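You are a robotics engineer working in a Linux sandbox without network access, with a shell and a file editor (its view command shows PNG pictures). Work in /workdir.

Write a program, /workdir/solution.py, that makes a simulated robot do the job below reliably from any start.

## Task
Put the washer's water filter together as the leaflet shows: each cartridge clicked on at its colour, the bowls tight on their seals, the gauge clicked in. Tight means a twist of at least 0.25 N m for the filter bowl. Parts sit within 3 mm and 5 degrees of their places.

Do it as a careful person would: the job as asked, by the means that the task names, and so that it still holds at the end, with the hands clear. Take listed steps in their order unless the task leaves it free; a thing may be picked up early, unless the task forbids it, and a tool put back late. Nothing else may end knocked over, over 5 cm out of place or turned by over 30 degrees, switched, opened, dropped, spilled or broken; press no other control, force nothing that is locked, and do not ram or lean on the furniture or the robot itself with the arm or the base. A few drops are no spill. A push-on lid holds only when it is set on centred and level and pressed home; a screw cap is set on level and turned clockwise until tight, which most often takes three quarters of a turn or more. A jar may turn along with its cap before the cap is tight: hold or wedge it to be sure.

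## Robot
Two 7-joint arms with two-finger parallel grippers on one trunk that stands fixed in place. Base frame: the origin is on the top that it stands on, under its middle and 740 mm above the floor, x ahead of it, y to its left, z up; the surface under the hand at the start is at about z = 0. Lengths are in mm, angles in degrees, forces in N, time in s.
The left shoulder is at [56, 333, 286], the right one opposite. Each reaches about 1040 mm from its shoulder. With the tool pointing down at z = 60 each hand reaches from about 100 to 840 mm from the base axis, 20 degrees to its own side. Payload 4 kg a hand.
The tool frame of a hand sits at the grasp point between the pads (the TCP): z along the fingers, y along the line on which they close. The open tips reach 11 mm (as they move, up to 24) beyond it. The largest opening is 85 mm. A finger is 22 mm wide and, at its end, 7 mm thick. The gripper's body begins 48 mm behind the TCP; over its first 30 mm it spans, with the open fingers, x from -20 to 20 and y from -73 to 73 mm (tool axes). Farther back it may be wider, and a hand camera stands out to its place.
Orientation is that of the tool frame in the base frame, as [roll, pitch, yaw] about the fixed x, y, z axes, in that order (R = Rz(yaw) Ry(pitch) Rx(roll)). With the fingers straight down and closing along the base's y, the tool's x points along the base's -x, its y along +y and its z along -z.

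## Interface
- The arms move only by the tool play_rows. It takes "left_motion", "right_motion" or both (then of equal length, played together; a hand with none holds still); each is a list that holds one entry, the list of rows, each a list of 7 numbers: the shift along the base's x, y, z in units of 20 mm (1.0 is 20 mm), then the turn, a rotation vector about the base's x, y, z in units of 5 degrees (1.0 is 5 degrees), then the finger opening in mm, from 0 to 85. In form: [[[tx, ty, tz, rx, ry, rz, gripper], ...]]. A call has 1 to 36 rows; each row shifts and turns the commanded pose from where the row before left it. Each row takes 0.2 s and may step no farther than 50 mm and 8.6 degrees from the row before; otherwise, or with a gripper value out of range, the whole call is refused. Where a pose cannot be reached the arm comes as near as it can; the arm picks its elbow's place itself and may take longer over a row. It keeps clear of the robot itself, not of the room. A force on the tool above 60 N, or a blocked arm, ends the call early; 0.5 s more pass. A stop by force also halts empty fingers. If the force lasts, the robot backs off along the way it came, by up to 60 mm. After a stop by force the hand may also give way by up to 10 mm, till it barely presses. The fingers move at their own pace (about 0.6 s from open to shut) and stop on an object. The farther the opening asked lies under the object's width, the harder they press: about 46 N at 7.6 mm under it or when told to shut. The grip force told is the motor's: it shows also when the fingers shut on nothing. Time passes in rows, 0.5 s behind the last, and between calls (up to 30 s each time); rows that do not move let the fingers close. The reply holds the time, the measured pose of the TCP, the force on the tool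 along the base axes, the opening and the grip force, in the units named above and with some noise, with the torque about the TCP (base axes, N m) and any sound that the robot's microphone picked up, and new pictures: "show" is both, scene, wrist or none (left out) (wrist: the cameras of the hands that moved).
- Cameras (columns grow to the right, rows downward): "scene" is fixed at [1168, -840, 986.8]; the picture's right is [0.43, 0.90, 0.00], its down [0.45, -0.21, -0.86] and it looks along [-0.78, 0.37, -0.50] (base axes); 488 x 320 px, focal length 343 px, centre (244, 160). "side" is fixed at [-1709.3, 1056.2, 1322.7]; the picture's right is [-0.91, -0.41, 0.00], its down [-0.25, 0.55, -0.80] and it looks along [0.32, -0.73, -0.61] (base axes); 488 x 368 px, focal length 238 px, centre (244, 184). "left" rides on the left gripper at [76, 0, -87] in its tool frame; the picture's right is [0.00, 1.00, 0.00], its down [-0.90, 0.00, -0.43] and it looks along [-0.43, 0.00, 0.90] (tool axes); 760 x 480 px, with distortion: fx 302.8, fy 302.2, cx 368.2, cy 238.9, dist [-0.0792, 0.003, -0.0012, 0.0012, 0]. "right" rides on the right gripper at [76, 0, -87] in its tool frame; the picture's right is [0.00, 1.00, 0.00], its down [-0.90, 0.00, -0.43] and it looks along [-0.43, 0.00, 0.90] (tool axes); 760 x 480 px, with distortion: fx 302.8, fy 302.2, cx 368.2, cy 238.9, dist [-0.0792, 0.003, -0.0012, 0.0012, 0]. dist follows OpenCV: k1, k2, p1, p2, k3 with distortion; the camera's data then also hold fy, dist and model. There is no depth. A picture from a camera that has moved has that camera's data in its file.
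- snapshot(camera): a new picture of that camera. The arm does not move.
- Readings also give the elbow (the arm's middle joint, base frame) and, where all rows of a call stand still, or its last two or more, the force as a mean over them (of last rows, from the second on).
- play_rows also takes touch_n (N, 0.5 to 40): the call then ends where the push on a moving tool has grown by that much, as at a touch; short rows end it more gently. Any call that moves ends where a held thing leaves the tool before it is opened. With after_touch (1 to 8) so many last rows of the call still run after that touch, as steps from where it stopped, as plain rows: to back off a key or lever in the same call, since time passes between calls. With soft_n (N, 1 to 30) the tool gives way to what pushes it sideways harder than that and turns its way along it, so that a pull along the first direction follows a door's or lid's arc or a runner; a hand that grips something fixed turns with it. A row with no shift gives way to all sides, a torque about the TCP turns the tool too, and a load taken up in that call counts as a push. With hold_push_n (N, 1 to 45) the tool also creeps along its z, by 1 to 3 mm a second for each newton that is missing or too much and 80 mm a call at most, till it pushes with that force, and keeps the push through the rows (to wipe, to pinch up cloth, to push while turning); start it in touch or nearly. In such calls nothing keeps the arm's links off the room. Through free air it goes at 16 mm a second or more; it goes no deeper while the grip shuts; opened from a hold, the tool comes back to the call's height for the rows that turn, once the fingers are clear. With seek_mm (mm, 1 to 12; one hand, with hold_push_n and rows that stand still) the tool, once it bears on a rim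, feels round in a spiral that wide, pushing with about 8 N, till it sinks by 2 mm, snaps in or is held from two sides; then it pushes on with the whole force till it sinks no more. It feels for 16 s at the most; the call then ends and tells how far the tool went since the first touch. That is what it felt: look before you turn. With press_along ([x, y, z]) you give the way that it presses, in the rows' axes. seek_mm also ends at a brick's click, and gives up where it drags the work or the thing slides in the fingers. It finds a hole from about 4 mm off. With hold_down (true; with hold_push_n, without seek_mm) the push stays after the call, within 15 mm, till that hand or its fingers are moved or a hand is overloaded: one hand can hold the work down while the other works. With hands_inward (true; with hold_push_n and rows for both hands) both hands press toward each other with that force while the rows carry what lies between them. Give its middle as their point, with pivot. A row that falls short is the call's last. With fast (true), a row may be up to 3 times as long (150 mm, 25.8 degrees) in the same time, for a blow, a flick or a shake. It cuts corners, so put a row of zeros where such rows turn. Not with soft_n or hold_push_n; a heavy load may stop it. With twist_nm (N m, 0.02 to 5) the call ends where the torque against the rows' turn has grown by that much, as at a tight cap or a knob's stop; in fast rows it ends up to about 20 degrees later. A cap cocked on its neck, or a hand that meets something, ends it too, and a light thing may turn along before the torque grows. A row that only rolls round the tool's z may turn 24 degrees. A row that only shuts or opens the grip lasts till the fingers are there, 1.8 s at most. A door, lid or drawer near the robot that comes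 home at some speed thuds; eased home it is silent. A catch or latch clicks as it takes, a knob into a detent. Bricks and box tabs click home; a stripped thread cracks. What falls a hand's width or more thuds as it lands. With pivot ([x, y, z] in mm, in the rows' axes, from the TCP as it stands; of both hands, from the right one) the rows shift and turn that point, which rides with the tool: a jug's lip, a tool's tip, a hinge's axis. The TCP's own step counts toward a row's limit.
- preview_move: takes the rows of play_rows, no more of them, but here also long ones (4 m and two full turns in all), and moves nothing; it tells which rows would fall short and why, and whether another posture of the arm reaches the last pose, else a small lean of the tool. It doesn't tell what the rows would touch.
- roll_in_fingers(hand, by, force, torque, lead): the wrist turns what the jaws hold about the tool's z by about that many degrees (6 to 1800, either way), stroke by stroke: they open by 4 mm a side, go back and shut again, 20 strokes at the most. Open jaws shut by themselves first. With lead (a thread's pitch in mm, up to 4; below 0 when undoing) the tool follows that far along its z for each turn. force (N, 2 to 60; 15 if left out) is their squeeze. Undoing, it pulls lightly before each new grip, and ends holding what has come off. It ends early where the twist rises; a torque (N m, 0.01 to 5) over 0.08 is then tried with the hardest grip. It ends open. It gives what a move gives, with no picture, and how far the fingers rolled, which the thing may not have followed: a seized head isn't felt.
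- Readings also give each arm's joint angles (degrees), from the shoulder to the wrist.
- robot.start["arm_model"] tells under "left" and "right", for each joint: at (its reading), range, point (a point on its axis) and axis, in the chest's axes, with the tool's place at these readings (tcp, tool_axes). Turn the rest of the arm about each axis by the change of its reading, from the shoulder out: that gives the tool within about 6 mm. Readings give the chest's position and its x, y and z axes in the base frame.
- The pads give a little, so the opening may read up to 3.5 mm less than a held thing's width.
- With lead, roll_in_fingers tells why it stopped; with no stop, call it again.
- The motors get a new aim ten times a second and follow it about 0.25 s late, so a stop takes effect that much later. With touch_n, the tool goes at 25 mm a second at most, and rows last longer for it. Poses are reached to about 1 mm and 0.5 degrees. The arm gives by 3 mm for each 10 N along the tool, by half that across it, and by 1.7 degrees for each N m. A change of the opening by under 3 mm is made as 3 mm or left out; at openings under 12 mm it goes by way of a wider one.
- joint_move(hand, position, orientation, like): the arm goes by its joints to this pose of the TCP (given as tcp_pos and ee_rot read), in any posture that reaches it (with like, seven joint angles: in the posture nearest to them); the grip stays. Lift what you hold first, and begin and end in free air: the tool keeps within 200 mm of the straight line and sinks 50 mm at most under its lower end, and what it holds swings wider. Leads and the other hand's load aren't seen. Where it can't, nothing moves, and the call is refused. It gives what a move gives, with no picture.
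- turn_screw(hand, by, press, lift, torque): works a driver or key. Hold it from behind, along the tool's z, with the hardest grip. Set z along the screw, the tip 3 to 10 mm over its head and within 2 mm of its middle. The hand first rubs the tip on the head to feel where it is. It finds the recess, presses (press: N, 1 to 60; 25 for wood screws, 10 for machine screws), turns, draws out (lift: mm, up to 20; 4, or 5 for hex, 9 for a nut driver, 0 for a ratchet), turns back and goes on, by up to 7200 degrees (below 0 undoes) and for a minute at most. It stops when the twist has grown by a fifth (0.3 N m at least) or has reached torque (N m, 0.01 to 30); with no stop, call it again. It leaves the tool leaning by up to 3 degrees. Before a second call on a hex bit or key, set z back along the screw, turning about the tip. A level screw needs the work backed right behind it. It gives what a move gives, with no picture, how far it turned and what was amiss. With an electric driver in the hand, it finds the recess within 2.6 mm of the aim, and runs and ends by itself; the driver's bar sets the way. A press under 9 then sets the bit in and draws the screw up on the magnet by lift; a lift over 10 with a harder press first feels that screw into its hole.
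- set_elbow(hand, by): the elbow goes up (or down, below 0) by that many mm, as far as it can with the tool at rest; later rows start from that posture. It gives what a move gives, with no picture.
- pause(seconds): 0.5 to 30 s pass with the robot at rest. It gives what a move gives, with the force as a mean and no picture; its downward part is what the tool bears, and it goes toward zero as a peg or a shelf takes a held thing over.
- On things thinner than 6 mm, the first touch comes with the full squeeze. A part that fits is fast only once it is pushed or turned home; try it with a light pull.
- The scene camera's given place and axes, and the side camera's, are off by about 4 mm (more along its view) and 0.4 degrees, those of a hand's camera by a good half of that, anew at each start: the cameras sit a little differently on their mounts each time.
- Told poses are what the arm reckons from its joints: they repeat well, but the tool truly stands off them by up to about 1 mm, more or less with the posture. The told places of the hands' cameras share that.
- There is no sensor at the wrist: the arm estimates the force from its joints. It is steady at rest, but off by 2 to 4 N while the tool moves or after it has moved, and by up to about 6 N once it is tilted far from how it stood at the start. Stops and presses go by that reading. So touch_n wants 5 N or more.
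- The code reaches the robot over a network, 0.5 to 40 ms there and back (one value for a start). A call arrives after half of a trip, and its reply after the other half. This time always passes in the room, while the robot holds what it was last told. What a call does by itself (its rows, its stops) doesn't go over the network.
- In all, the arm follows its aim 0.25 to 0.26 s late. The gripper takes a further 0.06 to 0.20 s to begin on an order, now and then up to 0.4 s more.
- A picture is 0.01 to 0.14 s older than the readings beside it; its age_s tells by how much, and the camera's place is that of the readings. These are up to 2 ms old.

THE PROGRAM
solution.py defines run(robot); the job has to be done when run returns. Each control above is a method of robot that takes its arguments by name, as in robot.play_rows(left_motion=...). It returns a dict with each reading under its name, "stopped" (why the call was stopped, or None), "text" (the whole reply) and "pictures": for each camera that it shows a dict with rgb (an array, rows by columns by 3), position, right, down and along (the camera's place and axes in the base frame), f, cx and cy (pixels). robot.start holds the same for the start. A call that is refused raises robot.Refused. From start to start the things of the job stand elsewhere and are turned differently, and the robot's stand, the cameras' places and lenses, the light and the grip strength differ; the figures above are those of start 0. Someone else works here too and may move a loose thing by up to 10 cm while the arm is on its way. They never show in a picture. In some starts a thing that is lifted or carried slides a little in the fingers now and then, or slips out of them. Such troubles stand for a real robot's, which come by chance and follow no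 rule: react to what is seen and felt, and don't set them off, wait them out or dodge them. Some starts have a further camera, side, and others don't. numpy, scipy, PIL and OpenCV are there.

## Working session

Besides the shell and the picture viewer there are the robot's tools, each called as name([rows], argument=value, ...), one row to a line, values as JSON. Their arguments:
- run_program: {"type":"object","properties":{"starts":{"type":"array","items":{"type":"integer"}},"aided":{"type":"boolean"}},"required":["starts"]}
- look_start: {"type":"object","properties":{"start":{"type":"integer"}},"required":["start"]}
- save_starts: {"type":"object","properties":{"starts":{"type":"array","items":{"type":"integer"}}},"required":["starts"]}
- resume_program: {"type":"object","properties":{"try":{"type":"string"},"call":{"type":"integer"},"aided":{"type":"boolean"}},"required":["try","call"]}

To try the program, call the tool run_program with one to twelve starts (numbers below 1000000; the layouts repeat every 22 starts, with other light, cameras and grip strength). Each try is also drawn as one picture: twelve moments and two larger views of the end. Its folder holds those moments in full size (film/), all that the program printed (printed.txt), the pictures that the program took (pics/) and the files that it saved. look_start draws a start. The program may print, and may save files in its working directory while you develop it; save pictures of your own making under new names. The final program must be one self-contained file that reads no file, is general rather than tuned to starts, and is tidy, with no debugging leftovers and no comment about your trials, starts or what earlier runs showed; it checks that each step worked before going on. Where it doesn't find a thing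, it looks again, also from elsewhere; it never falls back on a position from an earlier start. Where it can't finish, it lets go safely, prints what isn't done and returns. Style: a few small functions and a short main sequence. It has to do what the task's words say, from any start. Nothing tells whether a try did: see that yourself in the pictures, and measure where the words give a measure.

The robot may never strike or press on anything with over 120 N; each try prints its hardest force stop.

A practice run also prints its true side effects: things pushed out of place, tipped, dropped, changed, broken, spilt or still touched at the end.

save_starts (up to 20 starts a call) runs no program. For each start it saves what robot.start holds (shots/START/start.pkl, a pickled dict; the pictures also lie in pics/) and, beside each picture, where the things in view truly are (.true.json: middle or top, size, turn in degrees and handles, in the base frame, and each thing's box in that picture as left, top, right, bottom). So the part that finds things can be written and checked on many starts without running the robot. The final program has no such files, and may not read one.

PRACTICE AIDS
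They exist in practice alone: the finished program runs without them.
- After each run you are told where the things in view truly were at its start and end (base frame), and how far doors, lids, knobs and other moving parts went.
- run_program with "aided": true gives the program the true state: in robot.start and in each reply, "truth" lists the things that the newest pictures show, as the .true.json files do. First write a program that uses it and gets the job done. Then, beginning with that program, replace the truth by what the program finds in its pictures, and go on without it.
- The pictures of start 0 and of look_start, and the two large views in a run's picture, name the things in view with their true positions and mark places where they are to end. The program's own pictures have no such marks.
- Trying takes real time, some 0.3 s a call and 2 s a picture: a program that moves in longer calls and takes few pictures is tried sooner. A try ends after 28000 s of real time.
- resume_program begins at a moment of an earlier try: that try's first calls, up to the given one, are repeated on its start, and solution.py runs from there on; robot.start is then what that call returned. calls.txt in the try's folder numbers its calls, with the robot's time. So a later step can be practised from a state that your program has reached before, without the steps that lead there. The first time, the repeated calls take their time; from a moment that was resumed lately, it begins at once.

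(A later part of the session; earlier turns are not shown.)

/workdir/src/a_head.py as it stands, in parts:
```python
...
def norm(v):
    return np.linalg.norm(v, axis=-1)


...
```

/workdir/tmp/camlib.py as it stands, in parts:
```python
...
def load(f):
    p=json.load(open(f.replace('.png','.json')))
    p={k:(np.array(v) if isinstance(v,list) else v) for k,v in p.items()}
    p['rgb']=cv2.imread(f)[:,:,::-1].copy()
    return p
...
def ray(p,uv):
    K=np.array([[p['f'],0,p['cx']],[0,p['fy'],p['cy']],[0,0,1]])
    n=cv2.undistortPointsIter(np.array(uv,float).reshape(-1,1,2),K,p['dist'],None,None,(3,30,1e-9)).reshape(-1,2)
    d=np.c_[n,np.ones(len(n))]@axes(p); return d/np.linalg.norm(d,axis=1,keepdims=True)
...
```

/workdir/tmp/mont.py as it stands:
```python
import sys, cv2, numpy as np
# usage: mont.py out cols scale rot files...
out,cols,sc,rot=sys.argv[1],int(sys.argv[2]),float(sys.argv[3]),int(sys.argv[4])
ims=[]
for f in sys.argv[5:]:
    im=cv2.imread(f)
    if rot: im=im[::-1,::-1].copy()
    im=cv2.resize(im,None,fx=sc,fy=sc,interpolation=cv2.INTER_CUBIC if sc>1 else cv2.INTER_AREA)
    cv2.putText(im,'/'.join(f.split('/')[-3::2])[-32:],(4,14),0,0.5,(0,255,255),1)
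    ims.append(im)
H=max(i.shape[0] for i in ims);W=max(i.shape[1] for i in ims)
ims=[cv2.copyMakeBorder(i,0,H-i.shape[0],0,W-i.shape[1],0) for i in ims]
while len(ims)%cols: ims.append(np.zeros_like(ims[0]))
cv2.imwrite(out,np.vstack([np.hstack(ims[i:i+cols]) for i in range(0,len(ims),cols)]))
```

run_program(starts=[0,1,2,4,5,6,7,8,9,10], aided=true)

```text
start 0: the program crashed; ended at 39 s after 15 calls; force stops 0; side effects: none; picture: runs/012_start0/film.png
truly, at the start (base frame, mm): filter head middle [197.0, -90.0, 30.0], turned -55.0 degrees; seal ring middle [254.0, 263.0, 19.0], turned -91.0 degrees; seal ring middle [253.0, 191.0, 19.0], turned -91.0 degrees; seal ring middle [253.0, 119.0, 19.0], turned -91.0 degrees; sediment cartridge middle [377.0, 186.0, 24.0], turned 144.0 degrees; filter bowl middle [302.0, -308.0, 35.0], turned 163.0 degrees; carbon cartridge middle [395.0, 331.0, 16.0], turned 86.0 degrees; filter bowl middle [314.0, -429.0, 35.0], turned 26.0 degrees; resin cartridge middle [343.0, 122.0, 47.0], turned -91.0 degrees; filter bowl middle [228.0, -399.0, 35.0], turned -113.0 degrees; pressure gauge middle [210.0, -285.0, 25.0], turned 88.0 degrees; filter leaflet middle [562.0, 5.0, 133.0], turned -92.0 degrees; seal board middle [298.0, 191.0, 9.0], turned -91.0 degrees
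truly, at the end (base frame, mm): filter head middle [197.0, -90.0, 30.0], turned -55.0 degrees; seal ring middle [254.0, 263.0, 19.0], turned -91.0 degrees; seal ring middle [253.0, 191.0, 19.0], turned -91.0 degrees; seal ring middle [253.0, 119.0, 19.0], turned -91.0 degrees; sediment cartridge middle [377.0, 186.0, 24.0], turned 144.0 degrees; filter bowl middle [302.0, -308.0, 35.0], turned 163.0 degrees; carbon cartridge middle [395.0, 331.0, 16.0], turned 86.0 degrees; filter bowl middle [314.0, -429.0, 35.0], turned 26.0 degrees; resin cartridge middle [343.0, 122.0, 47.0], turned -91.0 degrees; filter bowl middle [228.0, -399.0, 35.0], turned -113.0 degrees; pressure gauge middle [210.0, -285.0, 25.0], turned 88.0 degrees; bowl board middle [280.0, -370.0, 11.0], turned -89.0 degrees; blue shorts middle [539.0, -449.0, 33.0], its own corners (two of the hem, then the upper outer ends) [[493.0, -439.0, 1.0], [502.0, -569.0, 1.0], [607.0, -567.0, 6.0], [632.0, -419.0, 2.0]], the middle of its top edge [559.0, -525.0, 1.0], 18% lying open; seal board middle [298.0, 191.0, 9.0], turned -91.0 degrees; iron heat dial middle [145.0, 734.0, 218.0], turned to 0.0 degrees (shut 0.0, open 270.0); iron middle [140.0, 720.0, 215.0], turned 70.0 degrees
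truly, parts that move: iron heat dial turns from 0 (shut) to 270 (open) degrees: 0 at the start, 0 to 0 on the way, 0 at the end
Traceback (most recent call last):
  File "solution.py", line 366, in run
    if arm is L: reach(L, (330, 520, 230), DOWN, fixed + other.chain.rods(other.joints))
                 ~~~~~^^^^^^^^^^^^^^^^^^^^^^^^^^^^^^^^^^^^^^^^^^^^^^^^^^^^^^^^^^^^^^^^^^
  File "solution.py", line 354, in reach
    t = time.time(); arm.travel(goal, solids, b)
                     ~~~~~~~~~~^^^^^^^^^^^^^^^^^
  File "solution.py", line 337, in travel
    for via in find_route(self.joints, goal, is_free, self.rng):
               ~~~~~~~~~~^^^^^^^^^^^^^^^^^^^^^^^^^^^^^^^^^^^^^^
  File "solution.py", line 275, in find_route
    raise Setback("no free way for the arm")
<run_path>.Setback: no free way for the arm

start 1: the program ran to its end; ended at 84 s after 34 calls; force stops 0; side effects: none; picture: runs/012_start1/film.png
truly, at the start (base frame, mm): filter head middle [205.0, -132.0, 30.0], turned 12.0 degrees; seal ring middle [233.0, 200.0, 19.0], turned -88.0 degrees; seal ring middle [235.0, 128.0, 19.0], turned -88.0 degrees; seal ring middle [238.0, 56.0, 19.0], turned -88.0 degrees; sediment cartridge middle [304.0, 127.0, 24.0], turned 107.0 degrees; filter bowl middle [427.0, -353.0, 27.0], turned 10.0 degrees; carbon cartridge middle [391.0, 214.0, 16.0], turned -80.0 degrees; filter bowl middle [405.0, -488.0, 32.0], turned 34.0 degrees; resin cartridge middle [328.0, 64.0, 47.0], turned -88.0 degrees; filter bowl middle [189.0, -472.0, 32.0], turned 123.0 degrees; pressure gauge middle [196.0, -355.0, 17.0], turned -173.0 degrees; filter leaflet middle [559.0, -134.0, 133.0], turned -92.0 degrees; seal board middle [280.0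, 130.0, 9.0], turned -88.0 degrees
truly, at the end (base frame, mm): filter head middle [205.0, -132.0, 30.0], turned 12.0 degrees; seal ring middle [233.0, 200.0, 19.0], turned -88.0 degrees; seal ring middle [235.0, 128.0, 19.0], turned -88.0 degrees; seal ring middle [238.0, 56.0, 19.0], turned -88.0 degrees; sediment cartridge middle [304.0, 127.0, 24.0], turned 107.0 degrees; filter bowl middle [427.0, -353.0, 27.0], turned 10.0 degrees; carbon cartridge middle [391.0, 214.0, 16.0], turned -80.0 degrees; filter bowl middle [405.0, -488.0, 32.0], turned 34.0 degrees; resin cartridge middle [328.0, 64.0, 47.0], turned -88.0 degrees; filter bowl middle [189.0, -472.0, 32.0], turned 123.0 degrees; pressure gauge middle [196.0, -355.0, 17.0], turned -173.0 degrees; iron heat dial middle [145.0, 684.0, 218.0], turned to 0.0 degrees (shut 0.0, open 270.0); bowl board middle [299.0, -458.0, 11.0], turned -91.0 degrees; iron middle [140.0, 670.0, 215.0], turned 70.0 degrees; blue shorts middle [539.0, -499.0, 33.0], its own corners (two of the hem, then the upper outer ends) [[493.0, -489.0, 1.0], [502.0, -619.0, 1.0], [607.0, -617.0, 6.0], [632.0, -469.0, 2.0]], the middle of its top edge [559.0, -575.0, 1.0], 18% lying open; filter leaflet middle [559.0, -134.0, 133.0], turned -92.0 degrees
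truly, parts that move: iron heat dial turns from 0 (shut) to 270 (open) degrees: 0 at the start, 0 to 0 on the way, 0 at the end

start 2: the program ran to its end; ended at 130 s after 52 calls; force stops 0; side effects: none; picture: runs/012_start2/film.png
truly, at the start (base frame, mm): filter head middle [230.0, -39.0, 30.0], turned -52.0 degrees; seal ring middle [235.0, 316.0, 19.0], turned -87.0 degrees; seal ring middle [239.0, 244.0, 19.0], turned -87.0 degrees; seal ring middle [242.0, 172.0, 19.0], turned -87.0 degrees; sediment cartridge middle [454.0, 204.0, 16.0], turned 149.0 degrees; filter bowl middle [380.0, -329.0, 35.0], turned 99.0 degrees; carbon cartridge middle [442.0, 250.0, 16.0], turned 134.0 degrees; filter bowl middle [342.0, -410.0, 35.0], turned -58.0 degrees; resin cartridge middle [357.0, 176.0, 24.0], turned -150.0 degrees; filter bowl middle [209.0, -394.0, 35.0], turned 98.0 degrees; pressure gauge middle [223.0, -287.0, 25.0], turned 21.0 degrees; filter leaflet middle [573.0, -9.0, 133.0], turned -86.0 degrees; seal board middle [284.0, 246.0, 9.0], turned -87.0 degrees
truly, at the end (base frame, mm): filter head middle [230.0, -39.0, 30.0], turned -52.0 degrees; seal ring middle [235.0, 316.0, 19.0], turned -87.0 degrees; seal ring middle [239.0, 244.0, 19.0], turned -87.0 degrees; seal ring middle [242.0, 172.0, 19.0], turned -87.0 degrees; sediment cartridge middle [454.0, 204.0, 16.0], turned 149.0 degrees; filter bowl middle [380.0, -329.0, 35.0], turned 99.0 degrees; carbon cartridge middle [442.0, 250.0, 16.0], turned 134.0 degrees; filter bowl middle [342.0, -410.0, 35.0], turned -58.0 degrees; resin cartridge middle [357.0, 176.0, 24.0], turned -150.0 degrees; filter bowl middle [209.0, -394.0, 35.0], turned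 98.0 degrees; pressure gauge middle [223.0, -287.0, 25.0], turned 21.0 degrees; bowl board middle [292.0, -351.0, 11.0], turned -96.0 degrees; blue shorts middle [539.0, -399.0, 33.0], its own corners (two of the hem, then the upper outer ends) [[493.0, -389.0, 1.0], [502.0, -519.0, 1.0], [607.0, -517.0, 6.0], [632.0, -369.0, 2.0]], the middle of its top edge [559.0, -475.0, 1.0], 18% lying open; iron heat dial middle [145.0, 784.0, 218.0], turned to 0.0 degrees (shut 0.0, open 270.0); iron middle [140.0, 770.0, 215.0], turned 70.0 degrees; seal board middle [284.0, 246.0, 9.0], turned -87.0 degrees
truly, parts that move: iron heat dial turns from 0 (shut) to 270 (open) degrees: 0 at the start, 0 to 0 on the way, 0 at the end

start 4: the program crashed; ended at 38 s after 16 calls; force stops 0; side effects: none; picture: runs/012_start4/film.png
truly, at the start (base frame, mm): filter head middle [260.0, -1.0, 30.0], turned -27.0 degrees; seal ring middle [267.0, 338.0, 19.0], turned -98.0 degrees; seal ring middle [257.0, 267.0, 19.0], turned -98.0 degrees; seal ring middle [246.0, 196.0, 19.0], turned -98.0 degrees; sediment cartridge middle [468.0, 192.0, 16.0], turned 161.0 degrees; filter bowl middle [376.0, -236.0, 35.0], turned 54.0 degrees; carbon cartridge middle [396.0, 314.0, 24.0], turned 79.0 degrees; filter bowl middle [416.0, -342.0, 27.0], turned -7.0 degrees; resin cartridge middle [313.0, 176.0, 24.0], turned 97.0 degrees; filter bowl middle [204.0, -359.0, 35.0], turned 33.0 degrees; pressure gauge middle [235.0, -228.0, 25.0], turned 25.0 degrees; filter leaflet middle [576.0, -19.0, 133.0], turned -91.0 degrees; seal board middle [301.0, 261.0, 9.0], turned -98.0 degrees
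truly, at the end (base frame, mm): filter head middle [260.0, -1.0, 30.0], turned -27.0 degrees; seal ring middle [267.0, 338.0, 19.0], turned -98.0 degrees; seal ring middle [257.0, 267.0, 19.0], turned -98.0 degrees; seal ring middle [246.0, 196.0, 19.0], turned -98.0 degrees; sediment cartridge middle [468.0, 192.0, 16.0], turned 161.0 degrees; filter bowl middle [376.0, -236.0, 35.0], turned 54.0 degrees; carbon cartridge middle [396.0, 314.0, 24.0], turned 79.0 degrees; filter bowl middle [416.0, -342.0, 27.0], turned -7.0 degrees; resin cartridge middle [313.0, 176.0, 24.0], turned 97.0 degrees; filter bowl middle [204.0, -359.0, 35.0], turned 33.0 degrees; pressure gauge middle [235.0, -228.0, 25.0], turned 25.0 degrees; seal board middle [301.0, 261.0, 9.0], turned -98.0 degrees; bowl board middle [285.0, -315.0, 11.0], turned -90.0 degrees; blue shorts middle [539.0, -399.0, 33.0], its own corners (two of the hem, then the upper outer ends) [[493.0, -389.0, 1.0], [502.0, -519.0, 1.0], [607.0, -517.0, 6.0], [632.0, -369.0, 2.0]], the middle of its top edge [559.0, -475.0, 1.0], 18% lying open; iron heat dial middle [145.0, 784.0, 218.0], turned to 0.0 degrees (shut 0.0, open 270.0); iron middle [140.0, 770.0, 215.0], turned 70.0 degrees
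truly, parts that move: iron heat dial turns from 0 (shut) to 270 (open) degrees: 0 at the start, 0 to 0 on the way, 0 at the end
Traceback (most recent call last):
  File "solution.py", line 366, in run
    if arm is L: reach(L, (330, 520, 230), DOWN, fixed + other.chain.rods(other.joints))
                 ~~~~~^^^^^^^^^^^^^^^^^^^^^^^^^^^^^^^^^^^^^^^^^^^^^^^^^^^^^^^^^^^^^^^^^^
  File "solution.py", line 354, in reach
    t = time.time(); arm.travel(goal, solids, b)
                     ~~~~~~~~~~^^^^^^^^^^^^^^^^^
  File "solution.py", line 337, in travel
    for via in find_route(self.joints, goal, is_free, self.rng):
               ~~~~~~~~~~^^^^^^^^^^^^^^^^^^^^^^^^^^^^^^^^^^^^^^
  File "solution.py", line 275, in find_route
    raise Setback("no free way for the arm")
<run_path>.Setback: no free way for the arm

start 5: the program ran to its end; ended at 82 s after 29 calls; force stops 0; side effects: none; picture: runs/012_start5/film.png
truly, at the start (base frame, mm): filter head middle [272.0, -81.0, 30.0], turned -11.0 degrees; seal ring middle [238.0, 311.0, 19.0], turned -87.0 degrees; seal ring middle [242.0, 239.0, 19.0], turned -87.0 degrees; seal ring middle [247.0, 167.0, 19.0], turned -87.0 degrees; sediment cartridge middle [332.0, 244.0, 47.0], turned -87.0 degrees; filter bowl middle [365.0, -276.0, 35.0], turned -98.0 degrees; carbon cartridge middle [349.0, 332.0, 24.0], turned 157.0 degrees; filter bowl middle [341.0, -377.0, 35.0], turned 16.0 degrees; resin cartridge middle [367.0, 172.0, 24.0], turned 108.0 degrees; filter bowl middle [144.0, -324.0, 27.0], turned -179.0 degrees; pressure gauge middle [261.0, -257.0, 25.0], turned -176.0 degrees; blue shorts middle [539.0, -399.0, 33.0], its own corners (two of the hem, then the upper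 outer ends) [[493.0, -389.0, 1.0], [502.0, -519.0, 1.0], [607.0, -517.0, 6.0], [632.0, -369.0, 2.0]], the middle of its top edge [559.0, -475.0, 1.0], 18% lying open; filter leaflet middle [570.0, -50.0, 133.0], turned -85.0 degrees; bowl board middle [276.0, -295.0, 11.0], turned -89.0 degrees; seal board middle [287.0, 242.0, 9.0], turned -87.0 degrees
truly, at the end (base frame, mm): filter head middle [272.0, -81.0, 30.0], turned -11.0 degrees; seal ring middle [238.0, 311.0, 19.0], turned -87.0 degrees; seal ring middle [242.0, 239.0, 19.0], turned -87.0 degrees; seal ring middle [247.0, 167.0, 19.0], turned -87.0 degrees; sediment cartridge middle [332.0, 244.0, 47.0], turned -87.0 degrees; filter bowl middle [365.0, -276.0, 35.0], turned -98.0 degrees; carbon cartridge middle [349.0, 332.0, 24.0], turned 157.0 degrees; filter bowl middle [341.0, -377.0, 35.0], turned 16.0 degrees; resin cartridge middle [367.0, 172.0, 24.0], turned 108.0 degrees; filter bowl middle [144.0, -324.0, 27.0], turned -179.0 degrees; pressure gauge middle [261.0, -257.0, 25.0], turned -176.0 degrees; blue shorts middle [539.0, -399.0, 33.0], its own corners (two of the hem, then the upper outer ends) [[493.0, -389.0, 1.0], [502.0, -519.0, 1.0], [607.0, -517.0, 6.0], [632.0, -369.0, 2.0]], the middle of its top edge [559.0, -475.0, 1.0], 18% lying open; bowl board middle [276.0, -295.0, 11.0], turned -89.0 degrees; iron heat dial middle [145.0, 784.0, 218.0], turned to 0.0 degrees (shut 0.0, open 270.0); iron middle [140.0, 770.0, 215.0], turned 70.0 degrees; seal board middle [287.0, 242.0, 9.0], turned -87.0 degrees
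truly, parts that move: iron heat dial turns from 0 (shut) to 270 (open) degrees: 0 at the start, 0 to 0 on the way, 0 at the end

start 6: the program crashed; ended at 41 s after 17 calls; force stops 0; side effects: none; picture: runs/012_start6/film.png
truly, at the start (base frame, mm): filter head middle [194.0, -82.0, 30.0], turned 84.0 degrees; seal ring middle [240.0, 267.0, 19.0], turned -90.0 degrees; seal ring middle [240.0, 195.0, 19.0], turned -90.0 degrees; seal ring middle [240.0, 123.0, 19.0], turned -90.0 degrees; sediment cartridge middle [432.0, 148.0, 16.0], turned 144.0 degrees; filter bowl middle [434.0, -315.0, 27.0], turned -31.0 degrees; carbon cartridge middle [360.0, 284.0, 24.0], turned -88.0 degrees; filter bowl middle [329.0, -376.0, 35.0], turned 134.0 degrees; resin cartridge middle [348.0, 94.0, 24.0], turned 54.0 degrees; filter bowl middle [248.0, -381.0, 35.0], turned -6.0 degrees; pressure gauge middle [253.0, -279.0, 25.0], turned -81.0 degrees; filter leaflet middle [574.0, -19.0, 133.0], turned -87.0 degrees; seal board middle [285.0, 195.0, 9.0], turned -90.0 degrees; bowl board middle [286.0, -359.0, 11.0], turned -87.0 degrees
truly, at the end (base frame, mm): filter head middle [194.0, -82.0, 30.0], turned 84.0 degrees; seal ring middle [240.0, 267.0, 19.0], turned -90.0 degrees; seal ring middle [240.0, 195.0, 19.0], turned -90.0 degrees; seal ring middle [240.0, 123.0, 19.0], turned -90.0 degrees; sediment cartridge middle [432.0, 148.0, 16.0], turned 144.0 degrees; filter bowl middle [434.0, -315.0, 27.0], turned -31.0 degrees; carbon cartridge middle [360.0, 284.0, 24.0], turned -88.0 degrees; filter bowl middle [329.0, -376.0, 35.0], turned 134.0 degrees; resin cartridge middle [348.0, 94.0, 24.0], turned 54.0 degrees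; filter bowl middle [248.0, -381.0, 35.0], turned -6.0 degrees; pressure gauge middle [253.0, -279.0, 25.0], turned -81.0 degrees; bowl board middle [286.0, -359.0, 11.0], turned -87.0 degrees; blue shorts middle [539.0, -449.0, 33.0], its own corners (two of the hem, then the upper outer ends) [[493.0, -439.0, 1.0], [502.0, -569.0, 1.0], [607.0, -568.0, 6.0], [632.0, -419.0, 2.0]], the middle of its top edge [559.0, -525.0, 1.0], 18% lying open; seal board middle [285.0, 195.0, 9.0], turned -90.0 degrees; iron heat dial middle [145.0, 734.0, 218.0], turned to 0.0 degrees (shut 0.0, open 270.0); iron middle [140.0, 720.0, 215.0], turned 70.0 degrees
truly, parts that move: iron heat dial turns from 0 (shut) to 270 (open) degrees: 0 at the start, 0 to 0 on the way, 0 at the end
Traceback (most recent call last):
  File "solution.py", line 366, in run
    if arm is L: reach(L, (330, 520, 230), DOWN, fixed + other.chain.rods(other.joints))
                 ~~~~~^^^^^^^^^^^^^^^^^^^^^^^^^^^^^^^^^^^^^^^^^^^^^^^^^^^^^^^^^^^^^^^^^^
  File "solution.py", line 354, in reach
    t = time.time(); arm.travel(goal, solids, b)
                     ~~~~~~~~~~^^^^^^^^^^^^^^^^^
  File "solution.py", line 337, in travel
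    for via in find_route(self.joints, goal, is_free, self.rng):
               ~~~~~~~~~~^^^^^^^^^^^^^^^^^^^^^^^^^^^^^^^^^^^^^^
  File "solution.py", line 275, in find_route
    raise Setback("no free way for the arm")
<run_path>.Setback: no free way for the arm

start 7: the program crashed; ended at 15 s after 2 calls; force stops 0; side effects: none; picture: runs/012_start7/film.png
truly, at the start (base frame, mm): filter head middle [233.0, -38.0, 30.0], turned 27.0 degrees; seal ring middle [235.0, 308.0, 19.0], turned -91.0 degrees; seal ring middle [235.0, 236.0, 19.0], turned -91.0 degrees; seal ring middle [234.0, 164.0, 19.0], turned -91.0 degrees; sediment cartridge middle [305.0, 225.0, 24.0], turned 59.0 degrees; filter bowl middle [280.0, -351.0, 35.0], turned 98.0 degrees; carbon cartridge middle [492.0, 209.0, 16.0], turned -29.0 degrees; filter bowl middle [410.0, -377.0, 27.0], turned -21.0 degrees; resin cartridge middle [423.0, 105.0, 16.0], turned 142.0 degrees; filter bowl middle [204.0, -416.0, 34.0], turned 38.0 degrees; pressure gauge middle [202.0, -345.0, 25.0], turned 25.0 degrees; filter leaflet middle [548.0, -53.0, 133.0], turned -92.0 degrees; seal board middle [280.0, 236.0, 9.0], turned -91.0 degrees
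truly, at the end (base frame, mm): filter head middle [233.0, -38.0, 30.0], turned 27.0 degrees; seal ring middle [235.0, 308.0, 19.0], turned -91.0 degrees; seal ring middle [235.0, 236.0, 19.0], turned -91.0 degrees; seal ring middle [234.0, 164.0, 19.0], turned -91.0 degrees; sediment cartridge middle [305.0, 225.0, 24.0], turned 59.0 degrees; filter bowl middle [280.0, -351.0, 35.0], turned 98.0 degrees; carbon cartridge middle [492.0, 209.0, 16.0], turned -29.0 degrees; filter bowl middle [410.0, -377.0, 27.0], turned -21.0 degrees; resin cartridge middle [423.0, 105.0, 16.0], turned 142.0 degrees; filter bowl middle [204.0, -416.0, 34.0], turned 38.0 degrees; pressure gauge middle [202.0, -345.0, 25.0], turned 25.0 degrees; bowl board middle [264.0, -329.0, 11.0], turned -80.0 degrees; blue shorts middle [539.0, -399.0, 33.0], its own corners (two of the hem, then the upper outer ends) [[493.0, -389.0, 1.0], [502.0, -519.0, 1.0], [607.0, -518.0, 6.0], [632.0, -369.0, 2.0]], the middle of its top edge [559.0, -475.0, 1.0], 18% lying open; seal board middle [280.0, 236.0, 9.0], turned -91.0 degrees; filter leaflet middle [548.0, -53.0, 133.0], turned -92.0 degrees
Traceback (most recent call last):
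  File "solution.py", line 364, in run
    reach(arm, (x, y, 250), turn(UP, yaw) @ DOWN, fixed + other.chain.rods(other.joints))
    ~~~~~^^^^^^^^^^^^^^^^^^^^^^^^^^^^^^^^^^^^^^^^^^^^^^^^^^^^^^^^^^^^^^^^^^^^^^^^^^^^^^^^
  File "solution.py", line 354, in reach
    t = time.time(); arm.travel(goal, solids, b)
                     ~~~~~~~~~~^^^^^^^^^^^^^^^^^
  File "solution.py", line 337, in travel
    for via in find_route(self.joints, goal, is_free, self.rng):
               ~~~~~~~~~~^^^^^^^^^^^^^^^^^^^^^^^^^^^^^^^^^^^^^^
  File "solution.py", line 275, in find_route
    raise Setback("no free way for the arm")
<run_path>.Setback: no free way for the arm

start 8: the program crashed; ended at 15 s after 2 calls; force stops 0; side effects: none; picture: runs/012_start8/film.png
truly, at the start (base frame, mm): filter head middle [273.0, 84.0, 30.0], turned 0.0 degrees; seal ring middle [242.0, 389.0, 19.0], turned -95.0 degrees; seal ring middle [236.0, 317.0, 19.0], turned -95.0 degrees; seal ring middle [230.0, 245.0, 19.0], turned -95.0 degrees; sediment cartridge middle [326.0, 279.0, 24.0], turned 100.0 degrees; filter bowl middle [313.0, -216.0, 35.0], turned 47.0 degrees; carbon cartridge middle [363.0, 401.0, 24.0], turned 171.0 degrees; filter bowl middle [396.0, -275.0, 32.0], turned -41.0 degrees; resin cartridge middle [403.0, 230.0, 16.0], turned -12.0 degrees; filter bowl middle [240.0, -315.0, 53.0], turned -90.0 degrees; pressure gauge middle [170.0, -216.0, 19.0], turned -90.0 degrees; filter leaflet middle [546.0, 15.0, 133.0], turned -84.0 degrees; bowl board middle [285.0, -265.0, 11.0], turned -90.0 degrees; iron middle [140.0, 820.0, 215.0], turned 70.0 degrees; seal board middle [281.0, 313.0, 9.0], turned -95.0 degrees
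truly, at the end (base frame, mm): filter head middle [273.0, 84.0, 30.0], turned 0.0 degrees; seal ring middle [242.0, 389.0, 19.0], turned -95.0 degrees; seal ring middle [236.0, 317.0, 19.0], turned -95.0 degrees; seal ring middle [230.0, 245.0, 19.0], turned -95.0 degrees; sediment cartridge middle [326.0, 279.0, 24.0], turned 100.0 degrees; filter bowl middle [313.0, -216.0, 35.0], turned 47.0 degrees; carbon cartridge middle [363.0, 401.0, 24.0], turned 171.0 degrees; filter bowl middle [396.0, -275.0, 32.0], turned -41.0 degrees; resin cartridge middle [403.0, 230.0, 16.0], turned -12.0 degrees; filter bowl middle [240.0, -315.0, 53.0], turned -90.0 degrees; pressure gauge middle [170.0, -216.0, 19.0], turned -90.0 degrees; blue shorts middle [539.0, -349.0, 33.0], its own corners (two of the hem, then the upper outer ends) [[493.0, -339.0, 1.0], [502.0, -469.0, 1.0], [607.0, -467.0, 6.0], [632.0, -319.0, 2.0]], the middle of its top edge [559.0, -425.0, 1.0], 18% lying open; bowl board middle [285.0, -265.0, 11.0], turned -90.0 degrees; iron middle [140.0, 820.0, 215.0], turned 70.0 degrees; seal board middle [281.0, 313.0, 9.0], turned -95.0 degrees
Traceback (most recent call last):
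  File "solution.py", line 364, in run
    reach(arm, (x, y, 250), turn(UP, yaw) @ DOWN, fixed + other.chain.rods(other.joints))
    ~~~~~^^^^^^^^^^^^^^^^^^^^^^^^^^^^^^^^^^^^^^^^^^^^^^^^^^^^^^^^^^^^^^^^^^^^^^^^^^^^^^^^
  File "solution.py", line 354, in reach
    t = time.time(); arm.travel(goal, solids, b)
                     ~~~~~~~~~~^^^^^^^^^^^^^^^^^
  File "solution.py", line 337, in travel
    for via in find_route(self.joints, goal, is_free, self.rng):
               ~~~~~~~~~~^^^^^^^^^^^^^^^^^^^^^^^^^^^^^^^^^^^^^^
  File "solution.py", line 275, in find_route
    raise Setback("no free way for the arm")
<run_path>.Setback: no free way for the arm

start 9: the program ran to its end; ended at 90 s after 37 calls; force stops 0; side effects: none; picture: runs/012_start9/film.png
truly, at the start (base frame, mm): filter head middle [210.0, -131.0, 30.0], turned -17.0 degrees; seal ring middle [240.0, 217.0, 19.0], turned -90.0 degrees; seal ring middle [240.0, 145.0, 19.0], turned -90.0 degrees; seal ring middle [240.0, 73.0, 19.0], turned -90.0 degrees; sediment cartridge middle [395.0, 113.0, 21.0], turned 58.0 degrees; filter bowl middle [307.0, -357.0, 35.0], turned 10.0 degrees; carbon cartridge middle [394.0, 236.0, 16.0], turned 91.0 degrees; filter bowl middle [372.0, -515.0, 35.0], turned 36.0 degrees; resin cartridge middle [311.0, 49.0, 24.0], turned 79.0 degrees; filter bowl middle [216.0, -511.0, 33.0], turned -150.0 degrees; pressure gauge middle [216.0, -358.0, 17.0], turned 80.0 degrees; filter leaflet middle [582.0, -163.0, 133.0], turned -89.0 degrees; seal board middle [285.0, 145.0, 9.0], turned -90.0 degrees; blue shorts middle [539.0, -499.0, 33.0], its own corners (two of the hem, then the upper outer ends) [[493.0, -489.0, 1.0], [502.0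, -619.0, 1.0], [607.0, -617.0, 6.0], [632.0, -469.0, 2.0]], the middle of its top edge [559.0, -575.0, 1.0], 18% lying open; bowl board middle [323.0, -435.0, 11.0], turned -90.0 degrees
truly, at the end (base frame, mm): filter head middle [210.0, -131.0, 30.0], turned -17.0 degrees; seal ring middle [240.0, 217.0, 19.0], turned -90.0 degrees; seal ring middle [240.0, 145.0, 19.0], turned -90.0 degrees; seal ring middle [240.0, 73.0, 19.0], turned -90.0 degrees; sediment cartridge middle [395.0, 113.0, 21.0], turned 58.0 degrees; filter bowl middle [307.0, -357.0, 35.0], turned 10.0 degrees; carbon cartridge middle [394.0, 236.0, 16.0], turned 91.0 degrees; filter bowl middle [372.0, -515.0, 35.0], turned 36.0 degrees; resin cartridge middle [311.0, 49.0, 24.0], turned 79.0 degrees; filter bowl middle [216.0, -511.0, 33.0], turned -150.0 degrees; pressure gauge middle [216.0, -358.0, 17.0], turned 80.0 degrees; bowl board middle [323.0, -435.0, 11.0], turned -90.0 degrees; iron middle [140.0, 670.0, 215.0], turned 70.0 degrees; blue shorts middle [539.0, -499.0, 33.0], its own corners (two of the hem, then the upper outer ends) [[493.0, -489.0, 1.0], [502.0, -619.0, 1.0], [607.0, -617.0, 6.0], [632.0, -469.0, 2.0]], the middle of its top edge [559.0, -575.0, 1.0], 18% lying open; filter leaflet middle [582.0, -163.0, 133.0], turned -89.0 degrees; seal board middle [285.0, 145.0, 9.0], turned -90.0 degrees
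truly, parts that move: iron heat dial turns from 0 (shut) to 270 (open) degrees: 0 at the start, 0 to 0 on the way, 0 at the end

start 10: the program crashed; ended at 43 s after 18 calls; force stops 0; side effects: none; picture: runs/012_start10/film.png
truly, at the start (base frame, mm): filter head middle [222.0, -48.0, 30.0], turned -7.0 degrees; seal ring middle [270.0, 338.0, 19.0], turned -103.0 degrees; seal ring middle [253.0, 268.0, 19.0], turned -103.0 degrees; seal ring middle [237.0, 198.0, 19.0], turned -103.0 degrees; sediment cartridge middle [435.0, 231.0, 16.0], turned -178.0 degrees; filter bowl middle [437.0, -276.0, 27.0], turned -18.0 degrees; carbon cartridge middle [357.0, 313.0, 47.0], turned -103.0 degrees; filter bowl middle [321.0, -353.0, 35.0], turned -172.0 degrees; resin cartridge middle [394.0, 136.0, 16.0], turned 55.0 degrees; filter bowl middle [231.0, -383.0, 53.0], turned -85.0 degrees; pressure gauge middle [182.0, -247.0, 25.0], turned -32.0 degrees; filter leaflet middle [549.0, 57.0, 133.0], turned -88.0 degrees; seal board middle [297.0, 257.0, 9.0], turned -103.0 degrees; bowl board middle [271.0, -329.0, 11.0], turned -85.0 degrees; blue shorts middle [539.0, -399.0, 33.0], its own corners (two of the hem, then the upper outer ends) [[493.0, -389.0, 1.0], [502.0, -519.0, 1.0], [607.0, -517.0, 6.0], [632.0, -369.0, 2.0]], the middle of its top edge [559.0, -475.0, 1.0], 18% lying open
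truly, at the end (base frame, mm): filter head middle [222.0, -48.0, 30.0], turned -7.0 degrees; seal ring middle [270.0, 338.0, 19.0], turned -103.0 degrees; seal ring middle [253.0, 268.0, 19.0], turned -103.0 degrees; seal ring middle [237.0, 198.0, 19.0], turned -103.0 degrees; sediment cartridge middle [435.0, 231.0, 16.0], turned -178.0 degrees; filter bowl middle [437.0, -276.0, 27.0], turned -18.0 degrees; carbon cartridge middle [357.0, 313.0, 47.0], turned -103.0 degrees; filter bowl middle [321.0, -353.0, 35.0], turned -172.0 degrees; resin cartridge middle [394.0, 136.0, 16.0], turned 55.0 degrees; filter bowl middle [231.0, -383.0, 53.0], turned -85.0 degrees; pressure gauge middle [182.0, -247.0, 25.0], turned -32.0 degrees; seal board middle [297.0, 257.0, 9.0], turned -103.0 degrees; bowl board middle [271.0, -329.0, 11.0], turned -85.0 degrees; blue shorts middle [539.0, -399.0, 33.0], its own corners (two of the hem, then the upper outer ends) [[493.0, -389.0, 1.0], [502.0, -519.0, 1.0], [607.0, -517.0, 6.0], [632.0, -369.0, 2.0]], the middle of its top edge [559.0, -475.0, 1.0], 18% lying open; filter leaflet middle [549.0, 57.0, 133.0], turned -88.0 degrees; iron heat dial middle [145.0, 784.0, 218.0], turned to 0.0 degrees (shut 0.0, open 270.0)
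truly, parts that move: iron heat dial turns from 0 (shut) to 270 (open) degrees: 0 at the start, 0 to 0 on the way, 0 at the end
Traceback (most recent call last):
  File "solution.py", line 366, in run
    if arm is L: reach(L, (330, 520, 230), DOWN, fixed + other.chain.rods(other.joints))
                 ~~~~~^^^^^^^^^^^^^^^^^^^^^^^^^^^^^^^^^^^^^^^^^^^^^^^^^^^^^^^^^^^^^^^^^^
  File "solution.py", line 354, in reach
    t = time.time(); arm.travel(goal, solids, b)
                     ~~~~~~~~~~^^^^^^^^^^^^^^^^^
  File "solution.py", line 337, in travel
    for via in find_route(self.joints, goal, is_free, self.rng):
               ~~~~~~~~~~^^^^^^^^^^^^^^^^^^^^^^^^^^^^^^^^^^^^^^
  File "solution.py", line 275, in find_route
    raise Setback("no free way for the arm")
<run_path>.Setback: no free way for the arm
```

```bash
cd /workdir
python3 tmp/mont.py tmp/a.png 2 1 1 $(ls runs/012_start9/pics/*_left.png | sed -n '2p;7p') && cat > tmp/t2.py <<'E'
import pickle,numpy as np
s=pickle.load(open('shots/7/start.pkl','rb'))
print(s['arm_model']['left']['range'])
for i in range(11):
    s=pickle.load(open(f'shots/{i}/start.pkl','rb')); print(i,s['left_joint angles'],s['right_joint angles'])
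E
python3 tmp/t2.py;  ls runs/012_start9/pics/*_left.png | sed -n '2p;7p'
```

```text
[[-175.0, 175.0], [-126.0, 126.0], [-175.0, 175.0], [2.0, 145.0], [-175.0, 175.0], [-117.0, 117.0], [-175.0, 175.0]]
0 [-53.8, 34.1, -82.6, 102.0, 35.0, 76.0, 142.9] [15.7, 23.1, -24.9, 77.1, 9.6, 81.9, 139.8]
1 [5.8, 19.0, -28.2, 89.4, 9.2, 73.9, 144.7] [-29.2, 21.8, -71.7, 85.1, 20.6, 87.9, 137.9]
2 [-128.7, -39.8, -72.7, 99.5, -37.8, 93.4, -121.9] [29.6, 13.1, -13.0, 83.9, 2.9, 83.5, 137.4]
3 [10.9, 32.7, 50.5, 79.3, -25.1, 79.6, -140.6] [35.7, 17.0, -8.7, 88.0, 2.6, 75.1, 135.2]
4 [-58.9, 34.9, -96.8, 90.0, 34.8, 93.8, 143.2] [46.8, 19.2, 2.3, 78.1, -0.7, 82.6, 135.4]
5 [14.8, 30.8, 47.7, 82.0, -22.9, 77.1, -146.1] [43.2, 32.2, 70.9, 91.9, -31.0, 78.4, -148.5]
6 [-43.3, 28.4, -74.3, 89.6, 27.5, 82.9, 147.3] [32.4, 15.7, -11.8, 88.7, 3.4, 75.8, 135.5]
7 [-18.5, 19.6, -34.3, 95.0, 11.7, 69.0, 161.5] [43.0, 16.7, -0.4, 77.9, 0.1, 85.4, 136.5]
8 [-21.1, 22.6, 21.1, 83.7, -8.2, 75.1, -137.1] [47.5, 24.1, -0.2, 84.3, 0.1, 71.6, 132.3]
9 [8.1, 19.8, -28.3, 84.6, 9.6, 77.9, 143.2] [-34.0, 32.9, -73.0, 86.2, 31.5, 84.0, 140.5]
10 [-37.0, 15.9, -51.5, 88.9, 12.8, 81.3, 164.5] [24.1, 28.0, -17.8, 81.2, 8.7, 72.0, 137.4]
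runs/012_start9/pics/015_left.png
runs/012_start9/pics/030_left.png
```

View /workdir/tmp/a.png

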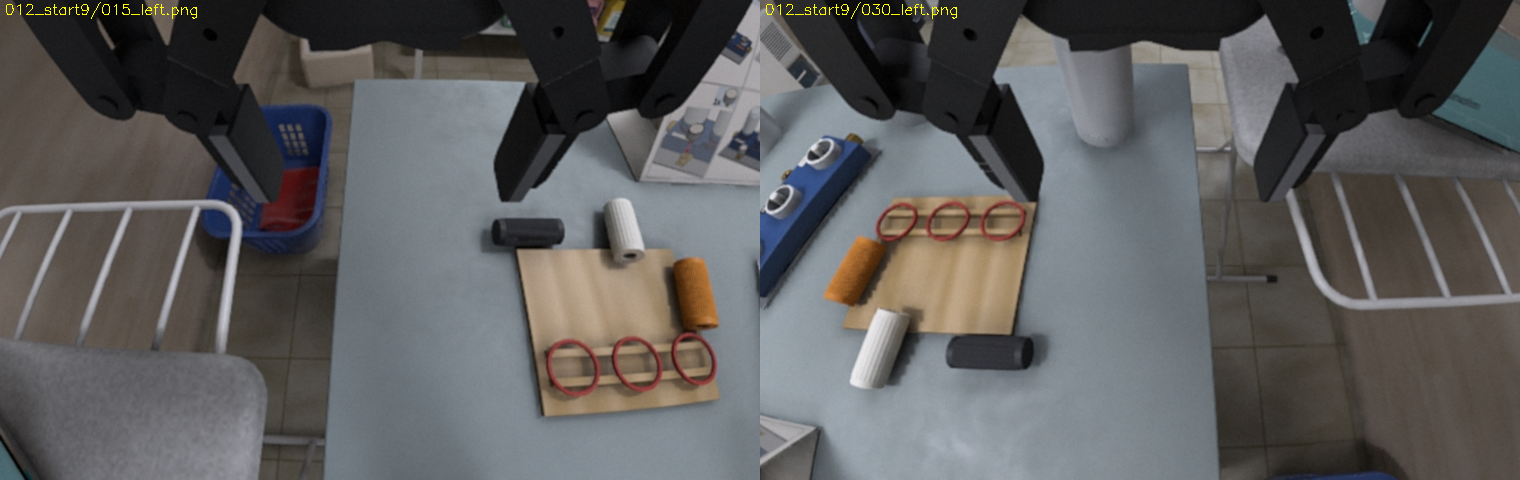

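```bash
cd /workdir && cat > tmp/t2.py <<'E'
import sys; sys.path.insert(0,'tmp')
from camlib import *
np.set_printoptions(precision=0,suppress=True)
a,b=load('runs/012_start9/pics/015_left.png'),load('runs/012_start9/pics/030_left.png')
def r(p,u): return p['position'],ray(p,[(759-u[0],479-u[1])])[0]
def tri(rs):
    A=sum(np.eye(3)-np.outer(d,d) for o,d in rs); b=sum((np.eye(3)-np.outer(d,d))@o for o,d in rs); x=np.linalg.solve(A,b); return x,[round(np.linalg.norm(np.cross(x-o,d))) for o,d in rs]
print(tri([r(a,(230,212)),r(b,(572,296))]))
for p,u,z in ((a,(266,420),139),(b,(590,60),150),(b,(590,10),200),(a,(330,400),0)):
    o,d=r(p,u); print(o+d*(z-o[2])/d[2])
E
python3 tmp/t2.py
```

```text
(array([364., 548., 101.]), [0, 0])
[201. 472. 139.]
[123. 613. 150.]
[122. 586. 200.]
[205. 461.   0.]
```

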